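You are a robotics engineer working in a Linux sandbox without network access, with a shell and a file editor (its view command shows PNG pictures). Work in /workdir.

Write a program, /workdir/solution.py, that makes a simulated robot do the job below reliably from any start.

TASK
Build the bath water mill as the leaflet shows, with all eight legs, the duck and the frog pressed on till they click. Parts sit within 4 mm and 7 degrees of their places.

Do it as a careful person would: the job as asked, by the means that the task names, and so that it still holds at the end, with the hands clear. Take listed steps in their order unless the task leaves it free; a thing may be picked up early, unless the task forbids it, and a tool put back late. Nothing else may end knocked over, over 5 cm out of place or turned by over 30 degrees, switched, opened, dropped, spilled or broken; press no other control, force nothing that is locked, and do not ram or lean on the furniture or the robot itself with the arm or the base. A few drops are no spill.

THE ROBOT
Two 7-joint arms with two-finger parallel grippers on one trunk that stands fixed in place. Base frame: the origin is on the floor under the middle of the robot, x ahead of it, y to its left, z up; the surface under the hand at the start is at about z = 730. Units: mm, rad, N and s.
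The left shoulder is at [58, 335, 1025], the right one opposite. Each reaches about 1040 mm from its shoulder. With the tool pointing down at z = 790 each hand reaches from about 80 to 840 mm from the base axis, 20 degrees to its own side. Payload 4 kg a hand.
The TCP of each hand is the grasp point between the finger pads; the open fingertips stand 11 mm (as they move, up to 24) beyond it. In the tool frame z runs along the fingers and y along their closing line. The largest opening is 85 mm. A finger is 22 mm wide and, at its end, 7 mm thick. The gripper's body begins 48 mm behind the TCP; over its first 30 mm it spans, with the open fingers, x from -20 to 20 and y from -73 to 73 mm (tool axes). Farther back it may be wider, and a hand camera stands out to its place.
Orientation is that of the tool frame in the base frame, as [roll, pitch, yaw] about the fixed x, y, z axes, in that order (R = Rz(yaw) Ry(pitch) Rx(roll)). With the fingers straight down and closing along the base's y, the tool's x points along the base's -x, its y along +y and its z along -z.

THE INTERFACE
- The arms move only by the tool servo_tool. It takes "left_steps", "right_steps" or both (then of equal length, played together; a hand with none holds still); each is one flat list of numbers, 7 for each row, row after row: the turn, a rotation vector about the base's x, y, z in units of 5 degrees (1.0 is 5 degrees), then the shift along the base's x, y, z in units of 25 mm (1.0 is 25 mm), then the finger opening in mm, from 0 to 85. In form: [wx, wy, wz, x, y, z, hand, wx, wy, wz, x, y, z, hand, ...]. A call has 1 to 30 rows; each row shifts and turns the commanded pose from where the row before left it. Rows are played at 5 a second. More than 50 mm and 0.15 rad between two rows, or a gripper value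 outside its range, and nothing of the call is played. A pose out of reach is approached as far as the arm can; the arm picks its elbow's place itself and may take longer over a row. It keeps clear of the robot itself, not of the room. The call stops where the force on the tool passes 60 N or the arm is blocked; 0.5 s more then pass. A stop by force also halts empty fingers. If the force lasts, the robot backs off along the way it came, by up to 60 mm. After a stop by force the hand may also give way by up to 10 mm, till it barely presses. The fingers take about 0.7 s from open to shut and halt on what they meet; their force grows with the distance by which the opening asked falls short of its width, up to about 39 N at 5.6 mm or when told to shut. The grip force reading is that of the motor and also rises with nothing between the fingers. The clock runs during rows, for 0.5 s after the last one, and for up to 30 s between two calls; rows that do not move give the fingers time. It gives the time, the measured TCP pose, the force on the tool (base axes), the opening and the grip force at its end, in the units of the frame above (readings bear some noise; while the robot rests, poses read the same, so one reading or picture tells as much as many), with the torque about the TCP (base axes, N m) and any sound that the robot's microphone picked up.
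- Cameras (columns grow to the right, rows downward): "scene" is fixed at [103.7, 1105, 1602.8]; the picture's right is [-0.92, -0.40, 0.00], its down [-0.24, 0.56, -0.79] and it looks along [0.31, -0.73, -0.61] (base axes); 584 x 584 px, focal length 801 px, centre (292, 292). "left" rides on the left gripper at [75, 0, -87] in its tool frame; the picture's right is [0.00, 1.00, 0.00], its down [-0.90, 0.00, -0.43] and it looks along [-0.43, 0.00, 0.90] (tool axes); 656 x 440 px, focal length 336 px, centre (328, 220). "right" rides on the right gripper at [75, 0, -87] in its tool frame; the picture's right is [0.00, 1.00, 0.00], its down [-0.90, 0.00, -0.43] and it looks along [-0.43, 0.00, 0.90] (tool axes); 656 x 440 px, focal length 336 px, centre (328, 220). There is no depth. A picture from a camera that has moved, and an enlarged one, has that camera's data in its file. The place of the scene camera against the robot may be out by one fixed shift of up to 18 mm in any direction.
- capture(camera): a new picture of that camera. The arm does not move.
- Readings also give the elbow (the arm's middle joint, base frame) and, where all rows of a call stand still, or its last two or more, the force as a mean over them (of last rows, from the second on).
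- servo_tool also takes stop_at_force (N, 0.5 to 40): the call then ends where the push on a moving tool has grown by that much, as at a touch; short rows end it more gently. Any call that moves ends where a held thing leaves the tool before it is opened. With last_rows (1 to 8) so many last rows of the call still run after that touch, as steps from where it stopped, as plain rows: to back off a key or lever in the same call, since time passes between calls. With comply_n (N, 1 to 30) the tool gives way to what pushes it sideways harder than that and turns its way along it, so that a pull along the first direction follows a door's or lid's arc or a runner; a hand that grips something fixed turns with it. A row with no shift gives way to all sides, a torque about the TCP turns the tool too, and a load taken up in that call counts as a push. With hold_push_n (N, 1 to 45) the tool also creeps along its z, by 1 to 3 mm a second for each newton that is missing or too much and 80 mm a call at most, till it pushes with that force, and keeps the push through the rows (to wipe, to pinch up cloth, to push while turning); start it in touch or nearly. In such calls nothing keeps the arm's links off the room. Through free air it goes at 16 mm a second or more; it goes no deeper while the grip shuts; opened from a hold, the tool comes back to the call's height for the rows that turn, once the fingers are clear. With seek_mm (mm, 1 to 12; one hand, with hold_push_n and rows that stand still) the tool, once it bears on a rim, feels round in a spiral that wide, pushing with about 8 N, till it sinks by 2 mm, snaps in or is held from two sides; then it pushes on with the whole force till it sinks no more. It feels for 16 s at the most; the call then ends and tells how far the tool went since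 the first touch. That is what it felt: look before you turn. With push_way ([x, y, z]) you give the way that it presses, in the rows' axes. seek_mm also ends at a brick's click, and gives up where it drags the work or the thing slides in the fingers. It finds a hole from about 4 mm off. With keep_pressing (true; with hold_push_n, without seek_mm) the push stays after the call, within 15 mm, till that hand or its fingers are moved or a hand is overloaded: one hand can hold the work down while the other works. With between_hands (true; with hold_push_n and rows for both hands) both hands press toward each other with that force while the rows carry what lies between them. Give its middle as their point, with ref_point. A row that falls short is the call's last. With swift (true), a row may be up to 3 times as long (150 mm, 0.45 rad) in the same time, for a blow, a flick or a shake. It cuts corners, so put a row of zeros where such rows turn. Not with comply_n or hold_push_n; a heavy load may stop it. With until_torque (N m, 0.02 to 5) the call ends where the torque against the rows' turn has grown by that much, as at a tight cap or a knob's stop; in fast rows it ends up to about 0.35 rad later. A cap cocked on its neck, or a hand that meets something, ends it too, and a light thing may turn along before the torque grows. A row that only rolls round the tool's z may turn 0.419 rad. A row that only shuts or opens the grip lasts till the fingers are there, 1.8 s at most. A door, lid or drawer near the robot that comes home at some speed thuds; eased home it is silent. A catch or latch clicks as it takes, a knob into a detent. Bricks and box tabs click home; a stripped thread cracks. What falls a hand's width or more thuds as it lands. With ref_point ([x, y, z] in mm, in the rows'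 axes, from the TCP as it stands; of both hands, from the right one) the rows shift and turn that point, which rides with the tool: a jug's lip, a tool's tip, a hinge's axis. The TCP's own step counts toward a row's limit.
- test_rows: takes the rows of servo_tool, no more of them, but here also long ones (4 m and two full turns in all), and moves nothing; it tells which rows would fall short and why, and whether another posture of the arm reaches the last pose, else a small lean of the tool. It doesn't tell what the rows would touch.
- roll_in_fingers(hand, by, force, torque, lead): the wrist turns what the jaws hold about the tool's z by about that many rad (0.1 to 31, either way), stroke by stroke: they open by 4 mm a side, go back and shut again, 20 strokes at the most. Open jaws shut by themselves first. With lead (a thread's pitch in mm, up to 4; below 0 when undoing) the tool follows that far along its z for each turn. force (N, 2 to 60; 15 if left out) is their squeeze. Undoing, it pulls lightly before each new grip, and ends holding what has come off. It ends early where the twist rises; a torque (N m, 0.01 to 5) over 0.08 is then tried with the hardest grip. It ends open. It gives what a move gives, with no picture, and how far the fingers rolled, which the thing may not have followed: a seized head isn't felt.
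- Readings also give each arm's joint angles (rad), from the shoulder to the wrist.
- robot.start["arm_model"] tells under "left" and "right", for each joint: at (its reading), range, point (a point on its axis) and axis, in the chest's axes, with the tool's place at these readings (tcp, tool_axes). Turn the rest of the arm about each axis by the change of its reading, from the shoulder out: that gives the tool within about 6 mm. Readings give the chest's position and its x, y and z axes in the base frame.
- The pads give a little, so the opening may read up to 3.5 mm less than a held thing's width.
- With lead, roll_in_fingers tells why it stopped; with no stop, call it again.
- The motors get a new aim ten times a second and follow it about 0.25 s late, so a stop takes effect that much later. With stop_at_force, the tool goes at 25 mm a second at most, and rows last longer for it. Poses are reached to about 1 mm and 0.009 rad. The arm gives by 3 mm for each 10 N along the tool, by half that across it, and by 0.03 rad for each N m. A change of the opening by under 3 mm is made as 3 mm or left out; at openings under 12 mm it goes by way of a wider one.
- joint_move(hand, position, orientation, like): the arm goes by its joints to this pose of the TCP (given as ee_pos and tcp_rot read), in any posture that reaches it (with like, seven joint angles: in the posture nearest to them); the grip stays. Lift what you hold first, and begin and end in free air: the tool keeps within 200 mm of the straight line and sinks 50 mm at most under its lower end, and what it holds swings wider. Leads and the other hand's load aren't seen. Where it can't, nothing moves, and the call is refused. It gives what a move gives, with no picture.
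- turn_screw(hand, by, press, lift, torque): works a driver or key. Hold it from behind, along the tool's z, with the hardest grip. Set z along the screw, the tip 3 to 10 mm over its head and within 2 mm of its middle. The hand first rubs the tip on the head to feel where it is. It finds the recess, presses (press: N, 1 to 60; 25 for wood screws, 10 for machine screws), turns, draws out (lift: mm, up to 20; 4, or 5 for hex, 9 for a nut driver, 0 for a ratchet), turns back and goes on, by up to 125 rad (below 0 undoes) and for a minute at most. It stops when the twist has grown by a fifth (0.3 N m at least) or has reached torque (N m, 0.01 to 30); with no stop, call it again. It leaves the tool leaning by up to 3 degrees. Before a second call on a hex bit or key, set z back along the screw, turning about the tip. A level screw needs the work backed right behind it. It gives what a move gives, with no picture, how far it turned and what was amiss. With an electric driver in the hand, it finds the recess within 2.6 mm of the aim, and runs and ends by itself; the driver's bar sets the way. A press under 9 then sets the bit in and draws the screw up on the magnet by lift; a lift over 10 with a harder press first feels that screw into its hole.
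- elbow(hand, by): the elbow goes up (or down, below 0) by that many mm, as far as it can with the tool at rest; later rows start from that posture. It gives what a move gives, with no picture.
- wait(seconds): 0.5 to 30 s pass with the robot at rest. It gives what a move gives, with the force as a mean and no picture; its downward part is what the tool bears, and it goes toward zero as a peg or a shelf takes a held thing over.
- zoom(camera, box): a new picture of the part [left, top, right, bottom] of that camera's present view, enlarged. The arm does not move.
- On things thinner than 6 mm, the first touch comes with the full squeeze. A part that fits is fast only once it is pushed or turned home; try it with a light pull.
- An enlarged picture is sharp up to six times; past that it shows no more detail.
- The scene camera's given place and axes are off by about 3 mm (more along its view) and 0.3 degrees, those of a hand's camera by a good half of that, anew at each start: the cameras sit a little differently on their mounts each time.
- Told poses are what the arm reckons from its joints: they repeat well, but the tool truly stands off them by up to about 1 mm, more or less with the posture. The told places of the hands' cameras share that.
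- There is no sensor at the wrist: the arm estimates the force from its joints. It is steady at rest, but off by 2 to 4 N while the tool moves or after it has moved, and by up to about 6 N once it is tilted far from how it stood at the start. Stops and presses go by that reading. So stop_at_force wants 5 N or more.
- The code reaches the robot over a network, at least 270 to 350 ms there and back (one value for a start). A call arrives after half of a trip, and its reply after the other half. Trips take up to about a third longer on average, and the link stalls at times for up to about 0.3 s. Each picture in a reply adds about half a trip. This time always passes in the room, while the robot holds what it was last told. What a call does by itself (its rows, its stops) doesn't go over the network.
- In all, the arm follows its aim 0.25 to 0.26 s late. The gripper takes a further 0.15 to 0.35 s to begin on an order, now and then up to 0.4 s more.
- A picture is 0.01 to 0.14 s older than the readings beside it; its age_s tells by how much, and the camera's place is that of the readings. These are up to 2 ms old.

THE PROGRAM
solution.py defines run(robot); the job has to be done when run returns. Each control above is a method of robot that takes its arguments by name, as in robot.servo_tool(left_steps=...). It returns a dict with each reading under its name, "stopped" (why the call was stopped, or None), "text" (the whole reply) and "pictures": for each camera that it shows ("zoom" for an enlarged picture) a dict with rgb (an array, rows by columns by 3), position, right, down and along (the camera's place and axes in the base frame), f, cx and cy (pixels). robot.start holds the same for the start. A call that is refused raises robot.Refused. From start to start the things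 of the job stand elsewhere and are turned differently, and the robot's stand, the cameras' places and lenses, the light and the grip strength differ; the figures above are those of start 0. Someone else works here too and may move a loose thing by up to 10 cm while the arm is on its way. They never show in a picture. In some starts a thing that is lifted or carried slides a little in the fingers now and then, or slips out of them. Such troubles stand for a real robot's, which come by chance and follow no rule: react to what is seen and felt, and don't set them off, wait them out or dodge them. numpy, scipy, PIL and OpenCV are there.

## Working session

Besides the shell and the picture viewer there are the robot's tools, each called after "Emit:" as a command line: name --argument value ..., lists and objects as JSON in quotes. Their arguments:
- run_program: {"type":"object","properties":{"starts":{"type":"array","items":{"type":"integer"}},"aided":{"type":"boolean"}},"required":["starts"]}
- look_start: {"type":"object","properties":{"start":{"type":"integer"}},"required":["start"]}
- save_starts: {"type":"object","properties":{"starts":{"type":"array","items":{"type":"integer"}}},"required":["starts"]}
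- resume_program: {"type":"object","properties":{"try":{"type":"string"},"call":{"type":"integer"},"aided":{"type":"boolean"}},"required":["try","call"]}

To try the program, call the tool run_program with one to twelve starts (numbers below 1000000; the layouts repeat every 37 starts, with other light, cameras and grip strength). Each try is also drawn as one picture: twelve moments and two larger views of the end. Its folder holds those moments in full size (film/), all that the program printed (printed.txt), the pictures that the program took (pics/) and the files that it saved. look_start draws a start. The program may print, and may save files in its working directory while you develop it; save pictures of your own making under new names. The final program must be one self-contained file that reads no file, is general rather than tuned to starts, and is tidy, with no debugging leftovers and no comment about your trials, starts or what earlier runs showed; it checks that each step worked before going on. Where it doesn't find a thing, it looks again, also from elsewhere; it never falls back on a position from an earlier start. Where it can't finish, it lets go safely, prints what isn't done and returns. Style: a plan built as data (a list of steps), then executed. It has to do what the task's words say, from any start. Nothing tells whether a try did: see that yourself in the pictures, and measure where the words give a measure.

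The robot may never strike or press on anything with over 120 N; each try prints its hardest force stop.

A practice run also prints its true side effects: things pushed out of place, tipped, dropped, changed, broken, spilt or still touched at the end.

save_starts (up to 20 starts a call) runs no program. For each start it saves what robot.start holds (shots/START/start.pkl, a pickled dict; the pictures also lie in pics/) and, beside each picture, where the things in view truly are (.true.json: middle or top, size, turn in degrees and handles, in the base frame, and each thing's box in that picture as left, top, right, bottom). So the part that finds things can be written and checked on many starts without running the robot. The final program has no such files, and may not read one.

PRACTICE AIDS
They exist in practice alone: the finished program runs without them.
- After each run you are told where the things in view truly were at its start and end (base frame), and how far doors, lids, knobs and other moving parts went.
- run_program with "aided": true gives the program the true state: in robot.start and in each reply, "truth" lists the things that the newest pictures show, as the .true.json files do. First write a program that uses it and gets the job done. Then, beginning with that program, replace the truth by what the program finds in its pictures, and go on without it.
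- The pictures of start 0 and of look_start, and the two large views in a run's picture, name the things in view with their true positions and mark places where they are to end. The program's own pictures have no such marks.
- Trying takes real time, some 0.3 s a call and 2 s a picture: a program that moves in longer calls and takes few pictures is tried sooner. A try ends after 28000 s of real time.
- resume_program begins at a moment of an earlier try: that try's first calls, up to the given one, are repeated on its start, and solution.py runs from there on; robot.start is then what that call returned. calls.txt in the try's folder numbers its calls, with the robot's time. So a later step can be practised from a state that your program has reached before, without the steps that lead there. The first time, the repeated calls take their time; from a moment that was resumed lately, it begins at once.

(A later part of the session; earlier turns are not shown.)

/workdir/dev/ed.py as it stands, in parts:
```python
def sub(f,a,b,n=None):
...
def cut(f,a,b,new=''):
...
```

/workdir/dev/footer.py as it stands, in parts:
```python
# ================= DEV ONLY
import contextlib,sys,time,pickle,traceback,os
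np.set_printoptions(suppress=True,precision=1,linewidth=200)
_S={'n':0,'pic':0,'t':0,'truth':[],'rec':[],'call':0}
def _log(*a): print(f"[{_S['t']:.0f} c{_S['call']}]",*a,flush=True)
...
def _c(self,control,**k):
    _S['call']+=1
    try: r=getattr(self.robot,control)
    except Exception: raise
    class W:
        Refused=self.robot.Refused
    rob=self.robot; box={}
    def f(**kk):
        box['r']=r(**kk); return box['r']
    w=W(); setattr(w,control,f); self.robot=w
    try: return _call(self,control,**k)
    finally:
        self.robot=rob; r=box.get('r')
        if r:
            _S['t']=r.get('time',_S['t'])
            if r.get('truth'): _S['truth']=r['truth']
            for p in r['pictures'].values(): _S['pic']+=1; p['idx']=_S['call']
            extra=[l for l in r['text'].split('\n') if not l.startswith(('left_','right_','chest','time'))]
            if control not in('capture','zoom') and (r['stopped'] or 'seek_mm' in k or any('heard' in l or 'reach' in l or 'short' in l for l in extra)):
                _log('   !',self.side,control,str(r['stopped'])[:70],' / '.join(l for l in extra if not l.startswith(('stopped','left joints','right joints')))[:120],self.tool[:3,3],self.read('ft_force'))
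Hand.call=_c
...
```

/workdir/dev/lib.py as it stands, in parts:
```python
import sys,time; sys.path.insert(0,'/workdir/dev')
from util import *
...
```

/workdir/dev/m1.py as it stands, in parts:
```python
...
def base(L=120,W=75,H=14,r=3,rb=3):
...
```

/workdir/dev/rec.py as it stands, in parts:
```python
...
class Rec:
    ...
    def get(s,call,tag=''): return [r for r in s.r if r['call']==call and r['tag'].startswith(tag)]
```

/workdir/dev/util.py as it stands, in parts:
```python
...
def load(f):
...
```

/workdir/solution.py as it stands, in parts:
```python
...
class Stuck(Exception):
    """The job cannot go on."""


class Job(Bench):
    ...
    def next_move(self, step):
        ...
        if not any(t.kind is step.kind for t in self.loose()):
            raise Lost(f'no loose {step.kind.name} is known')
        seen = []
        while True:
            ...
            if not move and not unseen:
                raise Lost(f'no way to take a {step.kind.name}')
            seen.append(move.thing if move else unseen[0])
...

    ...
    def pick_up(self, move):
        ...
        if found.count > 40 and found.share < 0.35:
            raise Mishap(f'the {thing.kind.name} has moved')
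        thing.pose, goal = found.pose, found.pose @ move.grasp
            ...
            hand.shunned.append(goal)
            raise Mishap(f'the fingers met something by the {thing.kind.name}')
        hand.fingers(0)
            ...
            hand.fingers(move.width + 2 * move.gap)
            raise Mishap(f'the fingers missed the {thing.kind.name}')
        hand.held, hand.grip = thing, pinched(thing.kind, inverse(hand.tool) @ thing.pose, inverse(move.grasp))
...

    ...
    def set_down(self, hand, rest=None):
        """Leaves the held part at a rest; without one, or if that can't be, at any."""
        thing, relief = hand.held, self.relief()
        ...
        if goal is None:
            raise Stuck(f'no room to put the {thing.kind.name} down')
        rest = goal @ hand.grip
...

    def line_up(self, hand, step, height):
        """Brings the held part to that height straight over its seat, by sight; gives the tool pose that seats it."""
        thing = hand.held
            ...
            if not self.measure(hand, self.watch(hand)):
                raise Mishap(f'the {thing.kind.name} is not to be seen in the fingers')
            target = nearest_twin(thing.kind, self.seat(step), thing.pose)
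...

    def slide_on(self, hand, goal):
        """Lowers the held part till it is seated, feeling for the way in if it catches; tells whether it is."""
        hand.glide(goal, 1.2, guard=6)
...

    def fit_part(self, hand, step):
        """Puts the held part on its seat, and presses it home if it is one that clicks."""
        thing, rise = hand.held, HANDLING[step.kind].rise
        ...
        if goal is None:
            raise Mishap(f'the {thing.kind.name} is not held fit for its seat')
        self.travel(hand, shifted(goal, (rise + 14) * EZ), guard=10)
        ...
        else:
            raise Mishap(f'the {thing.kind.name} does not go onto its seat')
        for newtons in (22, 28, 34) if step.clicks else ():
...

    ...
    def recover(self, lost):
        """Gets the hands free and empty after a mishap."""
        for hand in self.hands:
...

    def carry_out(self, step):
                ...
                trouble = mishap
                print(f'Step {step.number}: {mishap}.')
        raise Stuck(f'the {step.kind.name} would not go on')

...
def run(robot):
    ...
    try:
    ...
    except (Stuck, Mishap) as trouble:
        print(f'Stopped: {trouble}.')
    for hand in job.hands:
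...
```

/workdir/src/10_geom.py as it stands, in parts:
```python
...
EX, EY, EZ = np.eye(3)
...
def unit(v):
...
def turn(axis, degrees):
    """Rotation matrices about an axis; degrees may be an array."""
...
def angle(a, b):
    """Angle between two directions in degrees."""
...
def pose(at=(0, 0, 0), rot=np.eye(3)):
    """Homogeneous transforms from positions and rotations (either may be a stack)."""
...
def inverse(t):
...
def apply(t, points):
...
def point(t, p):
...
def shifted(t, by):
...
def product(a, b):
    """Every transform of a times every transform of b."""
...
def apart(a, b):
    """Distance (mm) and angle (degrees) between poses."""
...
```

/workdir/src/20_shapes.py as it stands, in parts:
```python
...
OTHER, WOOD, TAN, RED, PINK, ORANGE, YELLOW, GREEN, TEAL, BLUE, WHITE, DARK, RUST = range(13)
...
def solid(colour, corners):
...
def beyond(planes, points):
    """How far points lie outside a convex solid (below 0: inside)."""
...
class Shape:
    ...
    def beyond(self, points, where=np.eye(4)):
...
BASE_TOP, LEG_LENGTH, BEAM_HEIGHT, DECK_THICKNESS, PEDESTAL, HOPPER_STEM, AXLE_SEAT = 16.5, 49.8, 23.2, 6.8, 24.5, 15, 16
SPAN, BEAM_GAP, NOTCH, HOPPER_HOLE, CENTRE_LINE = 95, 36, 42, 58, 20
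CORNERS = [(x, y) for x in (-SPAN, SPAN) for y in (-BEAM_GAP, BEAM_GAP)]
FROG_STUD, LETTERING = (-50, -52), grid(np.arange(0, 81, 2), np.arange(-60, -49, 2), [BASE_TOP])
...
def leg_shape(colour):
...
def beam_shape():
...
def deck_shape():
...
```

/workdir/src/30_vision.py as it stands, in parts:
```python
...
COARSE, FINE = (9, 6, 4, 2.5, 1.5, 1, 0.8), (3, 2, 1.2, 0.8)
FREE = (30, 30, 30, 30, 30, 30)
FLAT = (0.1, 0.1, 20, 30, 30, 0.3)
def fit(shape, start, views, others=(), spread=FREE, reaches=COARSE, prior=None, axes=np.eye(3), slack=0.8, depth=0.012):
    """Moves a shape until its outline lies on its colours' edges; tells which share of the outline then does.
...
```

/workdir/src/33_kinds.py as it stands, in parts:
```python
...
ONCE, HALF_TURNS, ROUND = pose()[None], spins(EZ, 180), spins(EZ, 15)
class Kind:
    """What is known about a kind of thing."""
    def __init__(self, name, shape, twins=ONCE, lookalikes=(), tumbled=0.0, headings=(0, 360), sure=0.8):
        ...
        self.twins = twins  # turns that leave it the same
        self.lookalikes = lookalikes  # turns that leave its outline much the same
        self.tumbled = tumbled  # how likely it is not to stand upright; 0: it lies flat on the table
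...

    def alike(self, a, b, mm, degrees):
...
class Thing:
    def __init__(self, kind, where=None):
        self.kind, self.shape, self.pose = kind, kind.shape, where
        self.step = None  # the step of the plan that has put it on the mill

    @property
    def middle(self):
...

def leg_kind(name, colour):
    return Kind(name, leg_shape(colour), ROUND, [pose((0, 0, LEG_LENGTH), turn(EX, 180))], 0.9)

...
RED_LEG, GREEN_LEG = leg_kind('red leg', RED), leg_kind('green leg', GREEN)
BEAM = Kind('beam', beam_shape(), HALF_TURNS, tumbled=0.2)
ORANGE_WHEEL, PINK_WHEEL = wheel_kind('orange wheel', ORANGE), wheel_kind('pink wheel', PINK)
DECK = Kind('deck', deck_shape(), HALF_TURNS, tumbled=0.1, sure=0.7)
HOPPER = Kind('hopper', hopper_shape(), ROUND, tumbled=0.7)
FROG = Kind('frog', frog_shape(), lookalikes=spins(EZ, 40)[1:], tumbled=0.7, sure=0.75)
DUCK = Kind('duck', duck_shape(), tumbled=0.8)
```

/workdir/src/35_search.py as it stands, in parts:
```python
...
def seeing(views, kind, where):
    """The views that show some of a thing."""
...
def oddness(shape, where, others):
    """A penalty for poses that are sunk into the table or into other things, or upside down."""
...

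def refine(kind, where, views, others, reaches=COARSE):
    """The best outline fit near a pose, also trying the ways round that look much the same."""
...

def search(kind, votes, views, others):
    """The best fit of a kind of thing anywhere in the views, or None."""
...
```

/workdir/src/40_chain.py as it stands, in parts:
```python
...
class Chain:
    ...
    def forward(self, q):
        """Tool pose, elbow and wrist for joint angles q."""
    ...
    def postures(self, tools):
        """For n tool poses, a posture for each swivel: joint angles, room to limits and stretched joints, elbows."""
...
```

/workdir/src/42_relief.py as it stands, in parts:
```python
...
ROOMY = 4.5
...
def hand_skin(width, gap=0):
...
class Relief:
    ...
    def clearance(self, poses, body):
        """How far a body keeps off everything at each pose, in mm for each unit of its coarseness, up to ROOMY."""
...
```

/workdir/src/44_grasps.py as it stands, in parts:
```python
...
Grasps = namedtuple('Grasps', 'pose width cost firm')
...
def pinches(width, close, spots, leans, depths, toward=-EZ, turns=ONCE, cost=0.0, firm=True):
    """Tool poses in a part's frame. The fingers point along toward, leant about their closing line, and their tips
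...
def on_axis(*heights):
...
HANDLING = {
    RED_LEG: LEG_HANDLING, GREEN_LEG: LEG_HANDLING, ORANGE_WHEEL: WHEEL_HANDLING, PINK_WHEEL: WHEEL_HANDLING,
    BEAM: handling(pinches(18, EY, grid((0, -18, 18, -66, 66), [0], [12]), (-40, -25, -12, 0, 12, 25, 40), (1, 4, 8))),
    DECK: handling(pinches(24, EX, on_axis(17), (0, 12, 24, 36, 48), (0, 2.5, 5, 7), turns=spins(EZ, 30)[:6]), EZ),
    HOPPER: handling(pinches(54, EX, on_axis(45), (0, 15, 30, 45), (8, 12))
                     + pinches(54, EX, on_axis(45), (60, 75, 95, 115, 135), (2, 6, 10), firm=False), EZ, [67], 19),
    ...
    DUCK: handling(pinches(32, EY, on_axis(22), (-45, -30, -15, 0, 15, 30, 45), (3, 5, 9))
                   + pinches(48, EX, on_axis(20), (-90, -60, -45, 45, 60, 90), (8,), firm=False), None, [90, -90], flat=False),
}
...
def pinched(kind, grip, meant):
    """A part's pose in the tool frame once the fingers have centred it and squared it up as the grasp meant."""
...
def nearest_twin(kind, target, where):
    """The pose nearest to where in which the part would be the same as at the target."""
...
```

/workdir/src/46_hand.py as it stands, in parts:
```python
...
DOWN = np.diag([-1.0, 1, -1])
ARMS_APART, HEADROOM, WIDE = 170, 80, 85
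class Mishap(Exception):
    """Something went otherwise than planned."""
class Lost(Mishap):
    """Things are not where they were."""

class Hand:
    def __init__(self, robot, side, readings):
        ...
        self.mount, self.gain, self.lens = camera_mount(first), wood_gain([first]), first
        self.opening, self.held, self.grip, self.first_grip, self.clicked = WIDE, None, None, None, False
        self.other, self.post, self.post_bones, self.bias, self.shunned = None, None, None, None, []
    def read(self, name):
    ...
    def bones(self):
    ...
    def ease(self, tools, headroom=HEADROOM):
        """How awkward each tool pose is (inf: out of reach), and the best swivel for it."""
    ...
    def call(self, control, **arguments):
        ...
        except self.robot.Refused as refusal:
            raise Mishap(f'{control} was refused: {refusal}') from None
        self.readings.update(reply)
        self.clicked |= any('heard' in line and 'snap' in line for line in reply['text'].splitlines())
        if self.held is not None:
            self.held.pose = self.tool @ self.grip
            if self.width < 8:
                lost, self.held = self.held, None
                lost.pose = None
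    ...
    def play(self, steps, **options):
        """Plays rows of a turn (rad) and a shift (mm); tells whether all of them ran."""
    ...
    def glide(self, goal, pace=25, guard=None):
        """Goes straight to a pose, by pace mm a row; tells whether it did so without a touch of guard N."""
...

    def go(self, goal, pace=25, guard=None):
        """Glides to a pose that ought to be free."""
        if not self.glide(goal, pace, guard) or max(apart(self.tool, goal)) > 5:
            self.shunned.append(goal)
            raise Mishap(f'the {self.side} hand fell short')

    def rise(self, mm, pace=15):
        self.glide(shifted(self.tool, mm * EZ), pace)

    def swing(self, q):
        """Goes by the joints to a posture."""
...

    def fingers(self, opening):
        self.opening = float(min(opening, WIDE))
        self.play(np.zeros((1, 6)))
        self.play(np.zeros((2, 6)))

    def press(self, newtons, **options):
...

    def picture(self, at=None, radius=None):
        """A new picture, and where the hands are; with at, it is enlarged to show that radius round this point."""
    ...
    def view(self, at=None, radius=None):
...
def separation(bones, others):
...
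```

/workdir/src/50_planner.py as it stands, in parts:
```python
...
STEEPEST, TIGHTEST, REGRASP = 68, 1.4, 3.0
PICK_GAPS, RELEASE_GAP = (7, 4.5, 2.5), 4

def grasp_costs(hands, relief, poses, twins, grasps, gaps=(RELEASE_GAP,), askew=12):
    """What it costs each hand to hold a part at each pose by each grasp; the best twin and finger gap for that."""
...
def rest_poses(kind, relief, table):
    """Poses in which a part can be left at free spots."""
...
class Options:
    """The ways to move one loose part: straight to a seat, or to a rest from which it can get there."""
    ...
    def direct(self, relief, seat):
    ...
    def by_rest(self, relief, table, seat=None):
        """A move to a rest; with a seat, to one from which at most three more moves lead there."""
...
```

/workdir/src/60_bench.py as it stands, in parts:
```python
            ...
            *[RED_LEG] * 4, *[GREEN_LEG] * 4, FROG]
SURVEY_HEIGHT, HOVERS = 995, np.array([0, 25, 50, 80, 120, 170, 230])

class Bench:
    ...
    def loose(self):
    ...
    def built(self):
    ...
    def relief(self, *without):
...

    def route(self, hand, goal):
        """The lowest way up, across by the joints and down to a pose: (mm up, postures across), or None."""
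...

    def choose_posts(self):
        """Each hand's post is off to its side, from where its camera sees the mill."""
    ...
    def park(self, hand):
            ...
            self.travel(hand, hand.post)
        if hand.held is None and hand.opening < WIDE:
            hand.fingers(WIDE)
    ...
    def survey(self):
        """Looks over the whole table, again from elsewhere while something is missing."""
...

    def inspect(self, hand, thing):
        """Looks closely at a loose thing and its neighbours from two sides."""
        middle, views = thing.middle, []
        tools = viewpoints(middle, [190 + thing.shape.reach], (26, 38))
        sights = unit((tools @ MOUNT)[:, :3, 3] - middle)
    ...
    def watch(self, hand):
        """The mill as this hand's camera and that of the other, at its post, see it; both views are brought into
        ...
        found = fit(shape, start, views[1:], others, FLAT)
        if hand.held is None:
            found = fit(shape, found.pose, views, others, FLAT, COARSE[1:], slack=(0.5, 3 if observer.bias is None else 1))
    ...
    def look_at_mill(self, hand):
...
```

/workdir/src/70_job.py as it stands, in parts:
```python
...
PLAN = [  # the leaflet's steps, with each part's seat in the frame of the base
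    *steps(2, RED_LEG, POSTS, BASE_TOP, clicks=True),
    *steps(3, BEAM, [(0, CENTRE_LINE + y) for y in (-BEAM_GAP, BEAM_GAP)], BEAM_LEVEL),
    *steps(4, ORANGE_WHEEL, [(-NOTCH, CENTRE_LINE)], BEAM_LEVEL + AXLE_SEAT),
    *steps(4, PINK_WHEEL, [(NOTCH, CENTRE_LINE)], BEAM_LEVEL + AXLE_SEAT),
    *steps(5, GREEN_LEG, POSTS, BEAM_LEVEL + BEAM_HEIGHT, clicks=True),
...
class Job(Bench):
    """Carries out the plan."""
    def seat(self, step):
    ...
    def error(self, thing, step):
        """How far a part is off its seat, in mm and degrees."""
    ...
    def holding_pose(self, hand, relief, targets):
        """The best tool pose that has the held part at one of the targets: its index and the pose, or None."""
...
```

```bash
cd /workdir; sed -n 1,12p dev/p1.py; cat > dev/world.py <<'E'
from rec import *
class FR:
    Refused=ValueError
    def __init__(s,n): s.start=pickle.load(open(f'/workdir/shots/{n}/start.pkl','rb'))
def job_at(run,call,tag=''):
    R=Rec(run); n=int(R.d.split('start')[1]); r=R.get(call,tag)[-1]; b=Job(FR(n))
    for name,T in r['others']+[(r['kind'],r['pose'])]:
        t=next(t for t in b.things if t.kind.name==name and t.pose is None); t.pose=T
    b.me=t
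    for st in PLAN:
        for t in b.loose():
            if t.kind is st.kind and b.error(t,st)[0]<4: t.step=st; break
    f=f'/workdir/tmp/world{n}.pkl'
    b.table=solid(WOOD,pickle.load(open(f,'rb'))[1] if os.path.exists(f) else r['table']); b.choose_posts()
    for h in b.hands: place(h,h.post)
    return b
def place(h,T):
    c,s=h.ease(T[None],0); q,_,e=h.chain.postures(T[None]); s=s[0]
    h.readings.update({f'{h.side}_ee_pos':T[:3,3],f'{h.side}_tcp_rot':Rotation.from_matrix(T[:3,:3]).as_euler('xyz'),f'{h.side}_joint angles':q[0,s],f'{h.side}_elbow':e[0,s]})
E
cat > dev/w3.py <<'E'
from world import *
import os
b=job_at('012_start2',976); t=b.me; rel=b.relief(); print(t.pose)
G=HANDLING[DUCK].grasps
for i in np.flatnonzero(G.width==48):
    T=t.pose@G.pose[i]
    print(i,'tilt',angle(T[:3,2],-EZ).round(),'roll',(90-angle(T[:3,1],EZ)).round(),'cam up',T[2,0].round(1),'ease',[h.ease(T[None])[0][0].round(1) for h in b.hands],'clear',rel.clearance(T[None],hand_skin(48,7)),b.relief(t).clearance(T[None],hand_skin(48,7)))
E
sed -i '1i import os' dev/world.py; python dev/w3.py
```

```text
from lib import *
class FR:
    def __init__(s,n): s.start=pickle.load(open(f'/workdir/shots/{n}/start.pkl','rb'))
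def truth(n):
    for f in glob.glob(f'/workdir/shots/{n}/pics/*.true.json'):
        for t in json.load(open(f))['things']: yield t
def bench(n,world=True):
    b=Bench(FR(n))
    if world:
        w,tab=pickle.load(open(f'/workdir/tmp/world{n}.pkl','rb')); b.table=solid(WOOD,tab)
        for name,T in w: next(t for t in b.things if t.kind.name==name and t.pose is None).pose=T
    else:
[[   0.99    0.13    0.    681.87]
 [  -0.01    0.1    -0.99 -163.1 ]
 [  -0.13    0.99    0.1   751.56]
 [   0.      0.      0.      1.  ]]
42 tilt 9.0 roll -7.0 cam up -0.1 ease [np.float64(inf), np.float64(0.1)] clear [3.94] [3.94]
43 tilt 9.0 roll 7.0 cam up 0.1 ease [np.float64(inf), np.float64(0.1)] clear [3.94] [3.94]
44 tilt 25.0 roll -7.0 cam up 0.4 ease [np.float64(inf), np.float64(0.0)] clear [0.8] [0.8]
45 tilt 25.0 roll 7.0 cam up -0.4 ease [np.float64(inf), np.float64(0.0)] clear [0.8] [0.8]
46 tilt 40.0 roll -7.0 cam up 0.6 ease [np.float64(inf), np.float64(0.0)] clear [-1.09] [-1.09]
47 tilt 40.0 roll 7.0 cam up -0.6 ease [np.float64(inf), np.float64(0.0)] clear [-1.09] [-1.09]
48 tilt 129.0 roll -7.0 cam up 0.8 ease [np.float64(inf), np.float64(inf)] clear [-83.45] [-83.45]
49 tilt 129.0 roll 7.0 cam up -0.8 ease [np.float64(inf), np.float64(inf)] clear [-93.94] [-93.94]
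50 tilt 144.0 roll -7.0 cam up 0.6 ease [np.float64(inf), np.float64(inf)] clear [-102.94] [-102.94]
51 tilt 144.0 roll 7.0 cam up -0.6 ease [np.float64(inf), np.float64(inf)] clear [-115.49] [-104.38]
52 tilt 171.0 roll -7.0 cam up 0.1 ease [np.float64(inf), np.float64(inf)] clear [-124.15] [-115.17]
53 tilt 171.0 roll 7.0 cam up -0.1 ease [np.float64(inf), np.float64(inf)] clear [-124.15] [-115.17]
```

```bash
cd /workdir; cat > dev/w4.py <<'E'
from world import *
R=Rec('012_start1'); r=R.get(704)[0]
b=job_at('012_start1',704); t=b.me; h=b.hands[1]; place(h,r['views'][0][3][0][1]); h.readings['right_grip_width']=34
h.held=t; h.grip=inverse(h.tool)@t.pose
st=[s for s in PLAN if s.kind is FROG][0]
goal=b.holding_pose(h,b.relief(),b.seat(st)[None]); print(goal, rpy(goal), b.base.middle)
g=shifted(goal,29*EZ); cost,sw=h.ease(g[None],0); print(cost,sw,h.ease(goal[None]))
ends,room,_=h.chain.postures(shifted(g,np.outer(HOVERS,EZ))); print(room[:,sw[0]]); print(ends[0,sw[0]],h.read('joint angles'))
print(b.route(h,g))
rel=b.relief()
print(rel.clearance(shifted(g,np.outer(HOVERS-15,EZ)),h.body))
print(separation(h.chain.bones(g,h.chain.postures(g[None])[2][0,sw[0]]),h.other.bones), h.other.post[:3,3])
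E
python dev/w4.py
```

```text
[[ -0.14   0.99   0.08 605.18]
 [  0.88   0.16  -0.45  -6.3 ]
 [ -0.46   0.    -0.89 784.23]
 [  0.     0.     0.     1.  ]] [179.9  27.4  99.4] [549.24 -61.24 745.74]
[0.18] [9] (array([0.28]), array([9]))
[ 0.32  0.29  0.25  0.19  0.05 -0.25 -0.25]
[ 0.6   1.27 -0.55  0.57  0.89  1.7   0.83] [-0.6   1.11 -0.59  0.95  0.16  1.5  -0.9 ]
None
[1.33 1.33 1.33 1.33 2.27 4.5  4.5 ]
256.3803551776322 [ 510.63  380.07 1106.29]
```

```bash
cd /workdir; grep -n -B6 -A2 "refused" runs/011_start0/log.txt | sed -E 's/ +/ /g' | cut -c1-260 | head -24; grep -n -A8 "fell short" runs/012_start0/log.txt | sed -E 's/ +/ /g' | cut -c1-200 | head -12
```

```text
57-[283 c155] watch 0.92/490 mv=[ 0.1 -0.3 -0. ] rot=[-0. 0. -0.] [-0. 0.1 -0.1 0.8 -0.8 -0.5]
58-[283 c155] measure 0.71/154 mv=[ 0.3 -0.2 -0. ] rot=[0.8 0. 1.9] true[mill leg] d=[ 0.7 3. -4.6] tilt=10 yaw=-26.0
59-[285 c158] watch 0.93/494 mv=[-0.1 0.1 -0. ] rot=[ 0. -0. 0.] [-0. 0.1 -0.3 1. -1. -0.5]
60-[285 c158] measure 0.71/151 mv=[-0.3 0.1 -0.2] rot=[-0.5 0.1 -5.2] true[mill leg] d=[-0.3 3.5 -4.2] tilt=11 yaw=-26.0
61-[290 c159] ! left servo_tool stopped in row 11 (left hand): the force on the tool changed by as muc [513.9 7.1 818.8] [ 0.2 0.6 -0.1]
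62-Step 2: the red leg does not go onto its seat.
63:Step 2: joint_move was refused: it found no way there; nothing moved.
64:Step 2: joint_move was refused: it found no way there; nothing moved.
65:Step 2: joint_move was refused: it found no way there; nothing moved.
66:Step 2: joint_move was refused: it found no way there; nothing moved.
67-Stopped: the red leg would not go on.
68-[310 c172] END real 167
52:Step 2: the left hand fell short.
53-[369 c179] measure 0.67/110 mv=[0.3 0. 0.2] rot=[ 0.1 -0.2 -0. ] true[mill leg] d=[-0.1 2.2 -0.2] tilt=2 yaw=-42.0
54-[372 c180] ! left servo_tool stopped in row 1 (left hand): the force on the tool changed by as much [448.9 197.9 801. ] [-0.1 -2.2 -5.2]
55:Step 2: the left hand fell short.
56-[379 c184] measure 0.56/63 mv=[-0.3 -0.1 -0.4] rot=[-0.1 -0. 0. ] true[mill leg] d=[-2.5 -0.3 -1. ] tilt=3 yaw=79.0
57-[381 c185] ! left servo_tool stopped in row 1 (left hand): the force on the tool changed by as much [459.6 213.7 803.5] [-2.1 -1.3 -2.9]
58:Step 2: the left hand fell short.
59-Stopped: the red leg would not go on.
60-[389 c188] END real 256
```

```bash
cd /workdir; cat src/10_geom.py | sed -n 1,97p | grep -v '^$' | cut -c1-150
```

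```text
import copy
import functools
import itertools
from collections import namedtuple
import cv2
import numpy as np
from scipy import ndimage
from scipy.spatial import ConvexHull
from scipy.spatial.transform import Rotation
# ---------------------------------------------------------------- geometry
EX, EY, EZ = np.eye(3)
TABLE = 730.0
def unit(v):
    v = np.asarray(v, float)
    return v / np.maximum(np.linalg.norm(v, axis=-1, keepdims=True), 1e-12)
def turn(axis, degrees):
    """Rotation matrices about an axis; degrees may be an array."""
    return Rotation.from_rotvec(np.radians(np.multiply.outer(degrees, unit(axis)))).as_matrix()
def log_rot(rot):
    return Rotation.from_matrix(rot).as_rotvec()
def exp_rot(vec):
    return Rotation.from_rotvec(vec).as_matrix()
def angle(a, b):
    """Angle between two directions in degrees."""
    return np.degrees(np.arccos(np.clip(np.sum(unit(a) * unit(b), -1), -1, 1)))
def align(a, b):
    """The least rotation that takes direction a to direction b."""
    return exp_rot(unit(np.cross(a, b) + 1e-12 * np.roll(a, 1)) * np.radians(angle(a, b)))
def pose(at=(0, 0, 0), rot=np.eye(3)):
    """Homogeneous transforms from positions and rotations (either may be a stack)."""
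    at, rot = np.asarray(at, float), np.asarray(rot, float)
    out = np.zeros(np.broadcast_shapes(at.shape[:-1], rot.shape[:-2]) + (4, 4))
    out[..., :3, :3], out[..., :3, 3], out[..., 3, 3] = rot, at, 1
    return out
def inverse(t):
    rot = np.swapaxes(t[..., :3, :3], -1, -2)
    return pose(-(rot @ t[..., :3, 3:])[..., 0], rot)
def apply(t, points):
    return np.asarray(points, float) @ np.swapaxes(t[..., :3, :3], -1, -2) + t[..., None, :3, 3]
def point(t, p):
    return t[..., :3, :3] @ np.asarray(p, float) + t[..., :3, 3]
def shifted(t, by):
    return pose(t[..., :3, 3] + by, t[..., :3, :3])
def turned(t, rot, about):
    return pose(rot @ (t[:3, 3] - about) + about, rot @ t[:3, :3])
def heading(v):
    return np.degrees(np.arctan2(v[..., 1], v[..., 0]))
def grid(*axes):
    return np.stack(np.meshgrid(*axes, indexing='ij'), -1).reshape(-1, len(axes)).astype(float)
def spins(axis, step):
    return pose(rot=turn(axis, np.arange(0, 360, step)))
def product(a, b):
    """Every transform of a times every transform of b."""
    return (a[:, None] @ b[None]).reshape(-1, 4, 4)
def apart(a, b):
    """Distance (mm) and angle (degrees) between poses."""
    trace = np.sum(a[..., :3, :3] * b[..., :3, :3], (-1, -2))
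    return np.linalg.norm(a[..., :3, 3] - b[..., :3, 3], axis=-1), np.degrees(np.arccos(np.clip((trace - 1) / 2, -1, 1)))
```

```bash
cd /workdir; cp -r src old/src_ctx3; python - <<'E'
import sys; sys.path.insert(0,'dev')
from ed import *
# kinds
sub('src/33_kinds.py',"self.lookalikes = lookalikes  # turns that leave its outline much the same","self.lookalikes = lookalikes  # turns and slides that leave its outline much the same")
sub('src/33_kinds.py',"        self.step = None  # the step of the plan that has put it on the mill\n","        self.step = None  # the step of the plan that has put it on the mill\n        self.clicked = False\n")
sub('src/33_kinds.py',"def leg_kind(name, colour):\n    return Kind(name, leg_shape(colour), ROUND, [pose((0, 0, LEG_LENGTH), turn(EX, 180))], 0.9)",
"def slides(axis, *distances):\n    return [pose(side * mm * axis) for mm in distances for side in (-1, 1)]\n\n\ndef leg_kind(name, colour):\n    return Kind(name, leg_shape(colour), ROUND, [pose((0, 0, LEG_LENGTH), turn(EX, 180)), *slides(EZ, 15)], 0.9)")
sub('src/33_kinds.py',"BEAM = Kind('beam', beam_shape(), HALF_TURNS, tumbled=0.2)","BEAM = Kind('beam', beam_shape(), HALF_TURNS, slides(EX, 20, 40, 60, 80), tumbled=0.3)")
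sub('src/33_kinds.py',"DECK = Kind('deck', deck_shape(), HALF_TURNS, tumbled=0.1, sure=0.7)","DECK = Kind('deck', deck_shape(), HALF_TURNS, slides(EX, 20, 40, 60) + slides(EY, 20), tumbled=0.1, sure=0.7)")
cut('src/35_search.py',"def refine(","def search(",'''def refine(kind, where, views, others, reaches=COARSE, spread=FREE):
    """The best outline fit near a pose, also trying the poses that look much the same."""
    views = seeing(views, kind, where)

    def tried(start):
        found = fit(kind.shape, start, views, others, spread if kind.tumbled else FLAT, reaches)
        return found._replace(share=found.share - oddness(kind.shape, found.pose, others))

    def worth(found):
        return found.share * (found.count + 1) ** 0.3

    best = tried(where)
    for _ in range(3 if len(kind.lookalikes) else 0):
        if best.share < 0.25 or (best.share > 0.88 and len(kind.twins) > 1):
            break
        rival = max((tried(best.pose @ t) for t in kind.lookalikes), key=worth)
        if worth(rival) < 1.02 * worth(best):
            break
        best = rival
    return best


''')
# grasps
sub('src/44_grasps.py',"(1, 4, 8))),","(1, 4, 8))\n                   + pinches(72, EX, [np.array([0, -9, 23])], (35, 45, 55), (4, 5.5), cost=1, firm=False), lying=[90]),")
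sub('src/44_grasps.py',"+ pinches(48, EX, on_axis(20), (-90, -60, -45, 45, 60, 90), (8,), firm=False), None, [90, -90], flat=False),",
"""+ pinches(32, EY, on_axis(22), (-130, -90, -60, 60, 90, 130), (5, 9), firm=False)
                   + pinches(44, EX, on_axis(20), (-90, -70, -60, -50, 50, 60, 70, 90), (3.5, 7),
                             turns=pose(rot=turn(EZ, np.array([0, -7, 7]))), firm=False), None, [90, -90], flat=False),""")
sub('src/50_planner.py',"PICK_GAPS, RELEASE_GAP = (7, 4.5, 2.5), 4","PICK_GAPS, RELEASE_GAP = (10, 7, 4.5, 2.5), 4")
# hand
sub('src/46_hand.py',"self.opening, self.held, self.grip, self.first_grip, self.clicked = WIDE, None, None, None, False","self.opening, self.gap, self.held, self.grip, self.first_grip = WIDE, None, None, None, None")
sub('src/46_hand.py',"""        self.clicked |= any('heard' in line and 'snap' in line for line in reply['text'].splitlines())
        if self.held is not None:
            self.held.pose = self.tool @ self.grip
""","""        if self.held is not None:
            self.held.pose = self.tool @ self.grip
            self.held.clicked |= any('heard' in line and 'snap' in line for line in reply['text'].splitlines())
""")
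sub('src/46_hand.py',"""            if self.width < 8:
""","""            if self.width < 8 and not self.held.clicked:
""")
cut('src/46_hand.py',"    def go(self","    def rise(",'''    def go(self, goal, pace=25, guard=None):
        """Glides to a pose that ought to be free."""
        free = self.glide(goal, pace, guard)
        if free and max(apart(self.tool, goal)) > 2:
            free = self.glide(goal, pace, guard)
        if not free or max(apart(self.tool, goal)) > 5:
            self.shunned.append(goal)
            raise Mishap(f'the {self.side} hand fell short')

''')
cut('src/46_hand.py',"    def swing(self","    def fingers(",'''    def swing(self, path):
        """Follows a line of postures to its end: by the joints, or by rows where that is refused."""
        tools = self.chain.forward(path)[0]
        try:
            reply = self.call('joint_move', hand=self.side, position=tools[-1, :3, 3].tolist(), like=path[-1].tolist(),
                              orientation=Rotation.from_matrix(tools[-1, :3, :3]).as_euler('xyz').tolist())
        except Refusal:
            for tool in tools[::-3][::-1]:
                self.go(tool)
        else:
            if reply['stopped']:
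                raise Mishap(f'the {self.side} arm was stopped: {reply["stopped"]}')

''')
sub('src/46_hand.py',"class Hand:","class Refusal(Mishap):\n    \"\"\"The robot would not make a move.\"\"\"\n\n\nclass Hand:")
sub('src/46_hand.py',"raise Mishap(f'{control} was refused","raise Refusal(f'{control} was refused")
sub('src/46_hand.py',"    def picture(self",'''    def ease_off(self, unloaded):
        """Rises till the tool hardly presses, given what the upward force read in free air."""
        for _ in range(3):
            push = self.read('ft_force')[2] - unloaded
            if push > 5:
                self.rise(0.35 * push, 4)

    def picture(self''')
# bench
sub('src/60_bench.py',"np.array([0, 25, 50, 80, 120, 170, 230])","np.array([0, 25, 50, 80, 110, 140, 180, 230])")
cut('src/60_bench.py',"    def route(self","    def choose_posts",'''    def hovers(self, hand, tool, like):
        """Free ways out from a tool pose, up or up and back: (length, pose, the posture there nearest to like)."""
        relief, found = self.relief(), []
        for way, extra in ((EZ, 0), (unit(EZ - 1.5 * tool[:3, 2] * (1, 1, 0)), 20)):
            tools = shifted(tool, np.outer(HOVERS, way))
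            postures, room, _ = hand.chain.postures(tools)
            nearest = (np.abs(postures - like).sum(-1) + 99 * (room < 0.05)).argmin(1)
            free = np.minimum.accumulate(relief.clearance(shifted(tool, np.outer(np.arange(0, 231, 5), way)), hand.body))
            found += [(mm + extra, tools[i], postures[i, k]) for i, (mm, k) in enumerate(zip(HOVERS, nearest))
                      if mm and room[i, k] > 0.05 and np.abs(postures[i, k] - like).max() < 1.2
                      and (not extra or (way[2] < 0.98 and free[mm // 5] >= min(free[0], ROOMY)))]
        return [(0, tool, like)] + found

    def route(self, hand, goal):
        """The lowest way up, across by the joints and down to a pose: (pose to rise to, postures across), or None."""
        postures, room, _ = hand.chain.postures(goal[None])
        swivel, relief, body = hand.ease(goal[None], 0)[1][0], self.relief(), hand.body
        starts = self.hovers(hand, hand.tool, hand.read('joint angles'))
        ends = self.hovers(hand, goal, postures[0, swivel]) if room[0, swivel] > 0.05 else []
        for (_, above, start), (_, _, end) in sorted(itertools.product(starts, ends), key=lambda p: p[0][0] + p[1][0]):
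            path = np.linspace(start, end, int(np.abs(end - start).max() / 0.05) + 2)
            tools, elbows, _ = hand.chain.forward(path)
            bones = hand.chain.bones(tools, elbows)
            if (separation(bones, hand.other.bones).min() > ARMS_APART - 20 and bones[:, 6:, 0].min() > 130
                    and relief.clearance(shifted(tools, -15 * EZ), body).min() > 4):
                return above, path
        return None

    def travel(self, hand, goal, guard=None):
        """Takes a hand to a pose, from above."""
        try:
            found = self.route(hand, goal)
            if found is None:
                self.follow(hand, self.route(hand, pose((430, 280 * hand.sign, 1080), DOWN)))
                found = self.route(hand, goal)
            self.follow(hand, found)
        except Mishap:
            hand.shunned.append(goal)
            raise
        hand.go(goal, guard=guard)

    def follow(self, hand, route):
        if route is None:
            raise Mishap(f'no free way for the {hand.side} hand')
        above, path = route
        if apart(hand.tool, above)[0] > 1:
            hand.glide(above)
        for piece in np.array_split(path[1:], int(np.abs(path[-1] - path[0])[:6].max() / 0.9) + 1):
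            hand.swing(piece)

''')
E
cat > src/70_job.py <<'E'
# ---------------------------------------------------------------- the job

class Step:
    """One part to put on: the leaflet's step, the kind of part, its seat in the frame of the base, whether it clicks."""

    def __init__(self, number, kind, at, clicks=False, facing=0):
        self.number, self.kind, self.seat, self.clicks = number, kind, pose(at, turn(EZ, facing)), clicks


POSTS = [(x, y + CENTRE_LINE) for x, y in CORNERS]
BEAM_LEVEL = BASE_TOP + LEG_LENGTH
DECK_LEVEL = BEAM_LEVEL + BEAM_HEIGHT + LEG_LENGTH
HOPPER_LEVEL = DECK_LEVEL + DECK_THICKNESS - HOPPER_STEM
PLAN = [
    *(Step(2, RED_LEG, (x, y, BASE_TOP), clicks=True) for x, y in POSTS),
    *(Step(3, BEAM, (0, CENTRE_LINE + y, BEAM_LEVEL)) for y in (-BEAM_GAP, BEAM_GAP)),
    Step(4, ORANGE_WHEEL, (-NOTCH, CENTRE_LINE, BEAM_LEVEL + AXLE_SEAT)),
    Step(4, PINK_WHEEL, (NOTCH, CENTRE_LINE, BEAM_LEVEL + AXLE_SEAT)),
    *(Step(5, GREEN_LEG, (x, y, BEAM_LEVEL + BEAM_HEIGHT), clicks=True) for x, y in POSTS),
    Step(6, DECK, (0, CENTRE_LINE, DECK_LEVEL)),
    *(Step(7, HOPPER, (x, CENTRE_LINE, HOPPER_LEVEL)) for x in (-HOPPER_HOLE, HOPPER_HOLE)),
    Step(8, FROG, (*FROG_STUD, BASE_TOP), clicks=True, facing=-90),
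    Step(8, DUCK, (0, CENTRE_LINE, DECK_LEVEL + PEDESTAL), clicks=True, facing=-90),
]

TRIES, PLACE_MM, PLACE_DEGREES = 14, 3.2, 5.5


class Stuck(Exception):
    """The job cannot go on."""


class Job(Bench):
    """Carries out a plan."""

    def __init__(self, robot, plan):
        super().__init__(robot)
        self.plan = plan

    def seat(self, step):
        return self.base.pose @ step.seat

    def to_do(self):
        return [step for step in self.plan if not any(t.step is step for t in self.things)]

    def on_mill(self, thing):
        return np.all(np.abs(point(inverse(self.base.pose), thing.middle)[:2]) < (128, 83))

    def is_home(self, thing, where, step):
        """Whether a part, seen at that pose, is as the step wants it."""
        mm, degrees = apart(nearest_twin(thing.kind, self.seat(step), where), where)
        return thing.clicked and mm < 2 * PLACE_MM if step.clicks else mm < PLACE_MM and degrees < PLACE_DEGREES

    def book(self, thing, step):
        thing.step, thing.pose = step, nearest_twin(thing.kind, self.seat(step), thing.pose)

    # -- choosing

    def choose(self, step, parts):
        """The best move that takes one of these parts to the step's seat, or to a rest on the way there."""
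        seat = self.seat(step)
        options = [Options(self.hands, self.relief(), t) for t in parts]
        moves = [o.direct(self.relief(o.thing), seat) for o in options]
        if min((m.cost for m in moves if m), default=np.inf) > 2 * REGRASP:
            options.sort(key=lambda o: o.picks.min())
            moves += [o.by_rest(self.relief(o.thing), self.table, seat) for o in options[:2]]
        return min(filter(None, moves), key=lambda m: m.cost, default=None)

    def put_aside(self, thing):
        return Options(self.hands, self.relief(), thing).by_rest(self.relief(thing), self.table)

    def make_room(self, step, parts):
        """A move that takes away the loose thing nearest to the step's seat or to one of its parts."""
        spots = np.concatenate([apply(t.pose, t.shape.corners) for t in parts] + [self.seat(step)[None, :3, 3]])
        gaps = {t: t.shape.beyond(spots, t.pose).min() for t in self.loose() if t not in parts}
        return next(filter(None, map(self.put_aside, sorted((t for t in gaps if gaps[t] < 70), key=gaps.get))), None)

    def tidy_mill(self, step):
        """Looks at loose parts on the mill: books those that are home, and gives a move for one that isn't."""
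        for thing in [t for t in self.loose() if self.on_mill(t)]:
            self.inspect(thing)
            home = [s for s in self.to_do() if s.kind is thing.kind and self.is_home(thing, thing.pose, s)]
            if home:
                self.book(thing, home[0])
                continue
            thing.clicked = False
            move = (thing.kind is step.kind and step in self.to_do() and self.choose(step, [thing])) or self.put_aside(thing)
            if move:
                return move
        return None

    def next_move(self, step):
        """A move towards a step, planned on a close look at the part that it takes."""
        parts, seen = [t for t in self.loose() if t.kind is step.kind], []
        if not parts:
            raise Lost(f'no loose {step.kind.name} is known')
        while True:
            move = self.choose(step, [t for t in seen[-1:] if t in parts]) or self.choose(step, parts) or self.make_room(step, parts)
            if move and move.thing in seen:
                return move
            unseen = [move.thing] if move else [t for t in parts if t not in seen]
            if not unseen:
                raise Lost(f'no way to take a {step.kind.name}')
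            seen.append(unseen[0])
            self.inspect(unseen[0], move and move.hand)

    # -- handling

    def headway(self, tool):
        """How far above a pose the open hand is clear of everything."""
        heights = np.arange(40, 200, 10)
        return heights[np.argmax(self.relief().clearance(shifted(tool, np.outer(heights - 8, EZ)), hand_skin(WIDE)) > 4)]

    def confirm(self, hand, thing):
        """A last look from above the grasp, which makes sure that the part still lies there."""
        views, others = [hand.view(thing.middle, thing.shape.reach + 15)], self.known(thing)
        found = fit(thing.shape, thing.pose, views, others, (1.5, 1.5, 1.5, 1.5, 1.5, 0.5), COARSE[1:], slack=0.2)
        rival = refine(thing.kind, thing.pose, views, others, spread=(1.5, 1.5, 30, 30, 30, 0.5))
        moved = rival.share > found.share + 0.1 and not thing.kind.alike(rival.pose, thing.pose, 4, 10)
        if moved or (found.count > 40 and found.share < 0.35):
            thing.pose = rival.pose if moved else thing.pose
            raise Mishap(f'the {thing.kind.name} has moved')
        thing.pose = found.pose

    def pick_up(self, move):
        hand, thing = move.hand, move.thing
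        self.park(hand.other)
        if move.rest is None and hand.other.bias is None:
            self.look_at_mill(hand)
        hand.fingers(WIDE)
        goal = thing.pose @ move.grasp
        self.travel(hand, shifted(goal, self.headway(goal) * EZ))
        self.confirm(hand, thing)
        goal, hand.gap = thing.pose @ move.grasp, min(move.gap, RELEASE_GAP)
        hand.fingers(move.width + 2 * move.gap)
        hand.go(shifted(goal, 30 * EZ), guard=10)
        if not hand.glide(goal, 3, guard=7) and apart(hand.tool, goal)[0] > 2.5:
            hand.shunned.append(goal)
            raise Mishap(f'the fingers met something by the {thing.kind.name}')
        hand.fingers(0)
        if not -7 < hand.width - move.width < 6:
            hand.shunned.append(goal)
            hand.fingers(max(move.width, hand.width) + 2 * move.gap)
            raise Mishap(f'the fingers missed the {thing.kind.name}')
        hand.held, hand.grip = thing, pinched(thing.kind, inverse(hand.tool) @ thing.pose, inverse(move.grasp))
        hand.first_grip = hand.grip
        hand.rise(12, 4)
        hand.rise(40)
        self.measure(hand, [hand.view()])

    def measure(self, hand, views):
        """Finds how the held part sits in the fingers, which it may have slid in; tells whether it was seen."""
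        thing = hand.held
        others, prior, axes = self.known(thing), hand.tool @ hand.first_grip, hand.tool[:3, :3]
        spread = (0.7, 1.0, 0.7, 2, 0.6, 2) if HANDLING[thing.kind].flat else (3, 3, 3, 1.5, 1, 1.5)
        found = fit(thing.shape, thing.pose, views, others, spread, COARSE, prior, axes, 0.2, 0.005)
        spread = np.multiply(spread, (1, 15, 1, 6, 1, 6))
        slid = fit(thing.shape, thing.pose, views, others, spread, (14, *COARSE), prior, axes, 0.2, 0.005)
        if slid.share > found.share + 0.1:
            found, hand.first_grip = slid, inverse(hand.tool) @ slid.pose
        if found.share > 0.35:
            thing.pose, hand.grip = found.pose, inverse(hand.tool) @ found.pose
        return found.share > 0.35

    def holding_pose(self, hand, targets):
        """The best tool pose that has the held part at one of the targets, or None."""
        grasp = Grasps(inverse(hand.grip)[None], np.array([hand.width + 1]), np.zeros(1), None)
        cost, twin, _ = grasp_costs([hand], self.relief(), targets, hand.held.kind.twins, grasp, (hand.gap - 1,), 35)
        k = cost.argmin()
        return targets[k] @ hand.held.kind.twins[twin.flat[k]] @ grasp.pose[0] if np.isfinite(cost.flat[k]) else None

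    def let_go(self, hand):
        hand.held = None
        hand.fingers(hand.width + 2 + 2 * hand.gap)
        hand.rise(15, 4)
        hand.rise(self.headway(hand.tool))
        hand.fingers(WIDE)

    def set_down(self, hand, rest=None):
        """Leaves the held part at a rest; without one, or if that can't be, at any."""
        thing = hand.held
        goal = None if rest is None else self.holding_pose(hand, rest[None])
        if goal is None:
            goal = self.holding_pose(hand, rest_poses(thing.kind, self.relief(), self.table))
        if goal is None:
            raise Stuck(f'no room to put the {thing.kind.name} down')
        rest = goal @ hand.grip
        self.travel(hand, shifted(goal, 30 * EZ), guard=10)
        self.measure(hand, [hand.view()])
        goal, unloaded = nearest_twin(thing.kind, rest, thing.pose) @ inverse(hand.grip), hand.read('ft_force')[2]
        hand.shunned.append(goal)
        hand.go(shifted(goal, 14 * EZ), guard=8)
        hand.glide(shifted(goal, -2.5 * EZ), 1.2, guard=5)
        hand.ease_off(unloaded)
        self.let_go(hand)

    def line_up(self, hand, step, height):
        """Brings the held part to that height straight over its seat, by sight; gives the tool pose that seats it."""
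        thing = hand.held
        for _ in range(6):
            if not self.measure(hand, self.watch(hand)):
                raise Mishap(f'the {thing.kind.name} is not to be seen in the fingers')
            target = nearest_twin(thing.kind, self.seat(step), thing.pose)
            miss = apply(shifted(target, height * EZ), thing.shape.corners) - apply(thing.pose, thing.shape.corners)
            goal = target @ inverse(hand.grip)
            if np.all(np.abs(miss) < (0.6, 0.6, 1.5)):
                break
            hand.go(shifted(goal, height * EZ), 4, guard=8)
        return goal

    def slide_on(self, hand, goal):
        """Lowers the held part till it is seated, feeling for the way in if it catches; tells whether it is."""
        hand.glide(goal, 1.2, guard=6)
        for options in ({}, {'seek_mm': 2.5}):
            if hand.tool[2, 3] - goal[2, 3] > 2.5 and not hand.held.clicked:
                hand.press(10, **options)
        return hand.held.clicked or abs(hand.tool[2, 3] - goal[2, 3] + 1.5) < 4

    def fit_part(self, hand, step):
        """Puts the held part on its seat, and presses it home if it is one that clicks."""
        thing, rise = hand.held, HANDLING[step.kind].rise
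        goal = self.holding_pose(hand, self.seat(step)[None])
        if goal is None:
            raise Mishap(f'the {thing.kind.name} is not held fit for its seat')
        self.travel(hand, shifted(goal, (rise + 14) * EZ), guard=10)
        for _ in range(3):
            goal, unloaded = self.line_up(hand, step, rise), hand.read('ft_force')[2]
            seated = self.slide_on(hand, goal)
            for newtons in (22, 28, 34) if seated and step.clicks else ():
                if not thing.clicked:
                    hand.press(newtons)
            hand.ease_off(unloaded)
            if thing.clicked or (seated and not step.clicks):
                self.let_go(hand)
                return self.check(hand, thing, step)
            hand.go(shifted(goal, (rise + 2) * EZ), 4)
        hand.shunned.append(goal)
        raise Mishap(f'the {thing.kind.name} does not go onto its seat')

    def check(self, hand, placed, step):
        """Books the part if it is seen on its seat; so too the topmost of the parts that are only laid on."""
        views = self.watch(hand)
        self.book(placed, step)
        laid = [t for t in self.built()[1:] if not t.step.clicks]
        laid = [t for t in laid if t.step.number == max(u.step.number for u in laid) and t is not placed]
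        for thing in [placed] + laid:
            found = fit(thing.shape, thing.pose, views, self.known(thing), (3, 3, 3, 2, 2, 2), depth=0.005)
            if (thing is placed or found.count > 100) and not (found.share > 0.35 and self.is_home(thing, found.pose, thing.step)):
                thing.step, thing.pose = None, found.pose

    def recover(self, lost):
        """Gets the hands free and empty after a mishap."""
        for hand in self.hands:
            if hand.held is not None and hand.held.clicked:
                self.let_go(hand)
            if hand.tool[2, 3] < SURVEY_HEIGHT:
                hand.rise(40)
        if lost:
            self.survey()
        for hand in self.hands:
            if hand.held is not None:
                self.park(hand.other)
                self.set_down(hand)

    def advance(self, step):
        """Makes one move towards a step."""
        move = self.tidy_mill(step) or (step in self.to_do() and self.next_move(step))
        if move:
            self.pick_up(move)
            if move.rest is None:
                self.fit_part(move.hand, step)
            else:
                self.set_down(move.hand, move.rest)

    def execute(self):
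        """Works through the plan in the leaflet's order; like parts go to their farthest seats first."""
        self.survey()
        if self.base.pose is None:
            raise Stuck('the base is not to be found')
        groups = itertools.groupby(self.plan, lambda step: step.kind)
        self.plan = [step for _, group in groups for step in sorted(group, key=lambda s: -self.seat(s)[0, 3])]
        tries, trouble, known = Counter(), None, 0
        while self.to_do():
            step = self.to_do()[0]
            tries[step] += 1
            if tries[step] > TRIES:
                raise Stuck(f'the {step.kind.name} would not go on')
            try:
                if trouble:
                    self.recover(isinstance(trouble, Lost) or len(self.known()) < known)
                trouble, known = None, len(self.known())
                self.advance(step)
            except Mishap as mishap:
                trouble = mishap
                print(f'Step {step.number}: {mishap}.')

    def withdraw(self):
        """Puts down what is still held, and takes the hands clear."""
        for hand in self.hands:
            for _ in range(3):
                with contextlib.suppress(Mishap, Stuck):
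                    if hand.held is not None:
                        self.recover(False)
                    if hand.post is not None:
                        self.park(hand)


def run(robot):
    job = Job(robot, PLAN)
    try:
        job.execute()
    except (Stuck, Mishap) as trouble:
        print(f'Stopped: {trouble}.')
    job.withdraw()
    for step in job.to_do():
        print(f'Not done: step {step.number}, the {step.kind.name}.')
    if not job.to_do():
        print('The mill is built.')
E
python - <<'E'
import sys; sys.path.insert(0,'/workdir/dev')
from ed import *
sub('src/10_geom.py',"import copy\n","import contextlib\nimport copy\n")
sub('src/10_geom.py',"import namedtuple","import Counter, namedtuple")
sub('src/60_bench.py','''    def inspect(self, hand, thing):
        """Looks closely at a loose thing and its neighbours from two sides."""
        middle, views = thing.middle, []
''','''    def inspect(self, thing, hand=None):
        """Looks closely at a loose thing and its neighbours from two sides."""
        middle, views = thing.middle, []
        hand = hand or self.hands[int(middle[1] < 0)]
''')
sub('src/46_hand.py','''        self.opening = float(min(opening, WIDE))
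        self.play(np.zeros((1, 6)))
        self.play(np.zeros((2, 6)))
''','''        if min(opening, WIDE) != self.opening:
            self.opening = float(min(opening, WIDE))
            self.play(np.zeros((1, 6)))
            self.play(np.zeros((2, 6)))
''')
sub('src/60_bench.py',"        if hand.held is None and hand.opening < WIDE:","        if hand.held is None:")
sub('dev/world.py',"b=Job(FR(n))","b=Job(FR(n),PLAN)")
sub('dev/world.py',"b.error(t,st)[0]<4","apart(b.seat(st),t.pose)[0]<4")
sub('dev/w4.py',"h,b.relief(),b.seat","h,b.seat")
sub('dev/w4.py',"h.held=t;","h.held=t; h.gap=4;")
sub('dev/w4.py',"print(b.route(h,g))","r=b.route(h,g); print(r[0],h.chain.forward(r[1][-1])[0][:3,3]-g[:3,3])")
E
python dev/w4.py | tail -8
cat > dev/w3.py <<'E'
from world import *
for call in (946,976):
    b=job_at('012_start2',call); t=b.me; st=PLAN[-1]
    for k in range(5):
        t0=time.time(); m=b.choose(st,[t]); T=t.pose@m.grasp
        print(m.hand.side,round(m.cost,1),m.width,m.gap,'tilt',angle(T[:3,2],-EZ).round(),'lean',angle(m.grasp[:3,2],-EZ).round(),None if m.rest is None else (m.rest[:3,3],m.rest[2,2].round()),round(time.time()-t0,1))
        if m.rest is None: break
        t.pose=m.rest
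E
python dev/w3.py
```

```text
[[ -0.14   0.99   0.08 605.18]
 [  0.88   0.16  -0.45  -6.3 ]
 [ -0.46   0.    -0.89 784.23]
 [  0.     0.     0.     1.  ]] [179.9  27.4  99.4] [549.24 -61.24 745.74]
[0.18] [9] (array([0.28]), array([9]))
[ 0.32  0.29  0.25  0.19  0.09 -0.07 -0.25 -0.25]
[ 0.6   1.27 -0.55  0.57  0.89  1.7   0.83] [-0.6   1.11 -0.59  0.95  0.16  1.5  -0.9 ]
left 7.2 44 10.0 tilt 34.0 lean 50.0 (array([539.82, 270.  , 738.29]), np.float64(1.0)) 1.1
left 2.6 32 10.0 tilt 0.0 lean 0.0 None 0.1
right 7.0 44 10.0 tilt 34.0 lean 50.0 (array([540.  , 269.82, 738.29]), np.float64(1.0)) 1.0
left 2.6 32 10.0 tilt 0.0 lean 0.0 None 0.1Traceback (most recent call last):
  File "/workdir/dev/w4.py", line 9, in <module>
    r=b.route(h,g); print(r[0],h.chain.forward(r[1][-1])[0][:3,3]-g[:3,3])
                          ~^^^
TypeError: 'NoneType' object is not subscriptable
```

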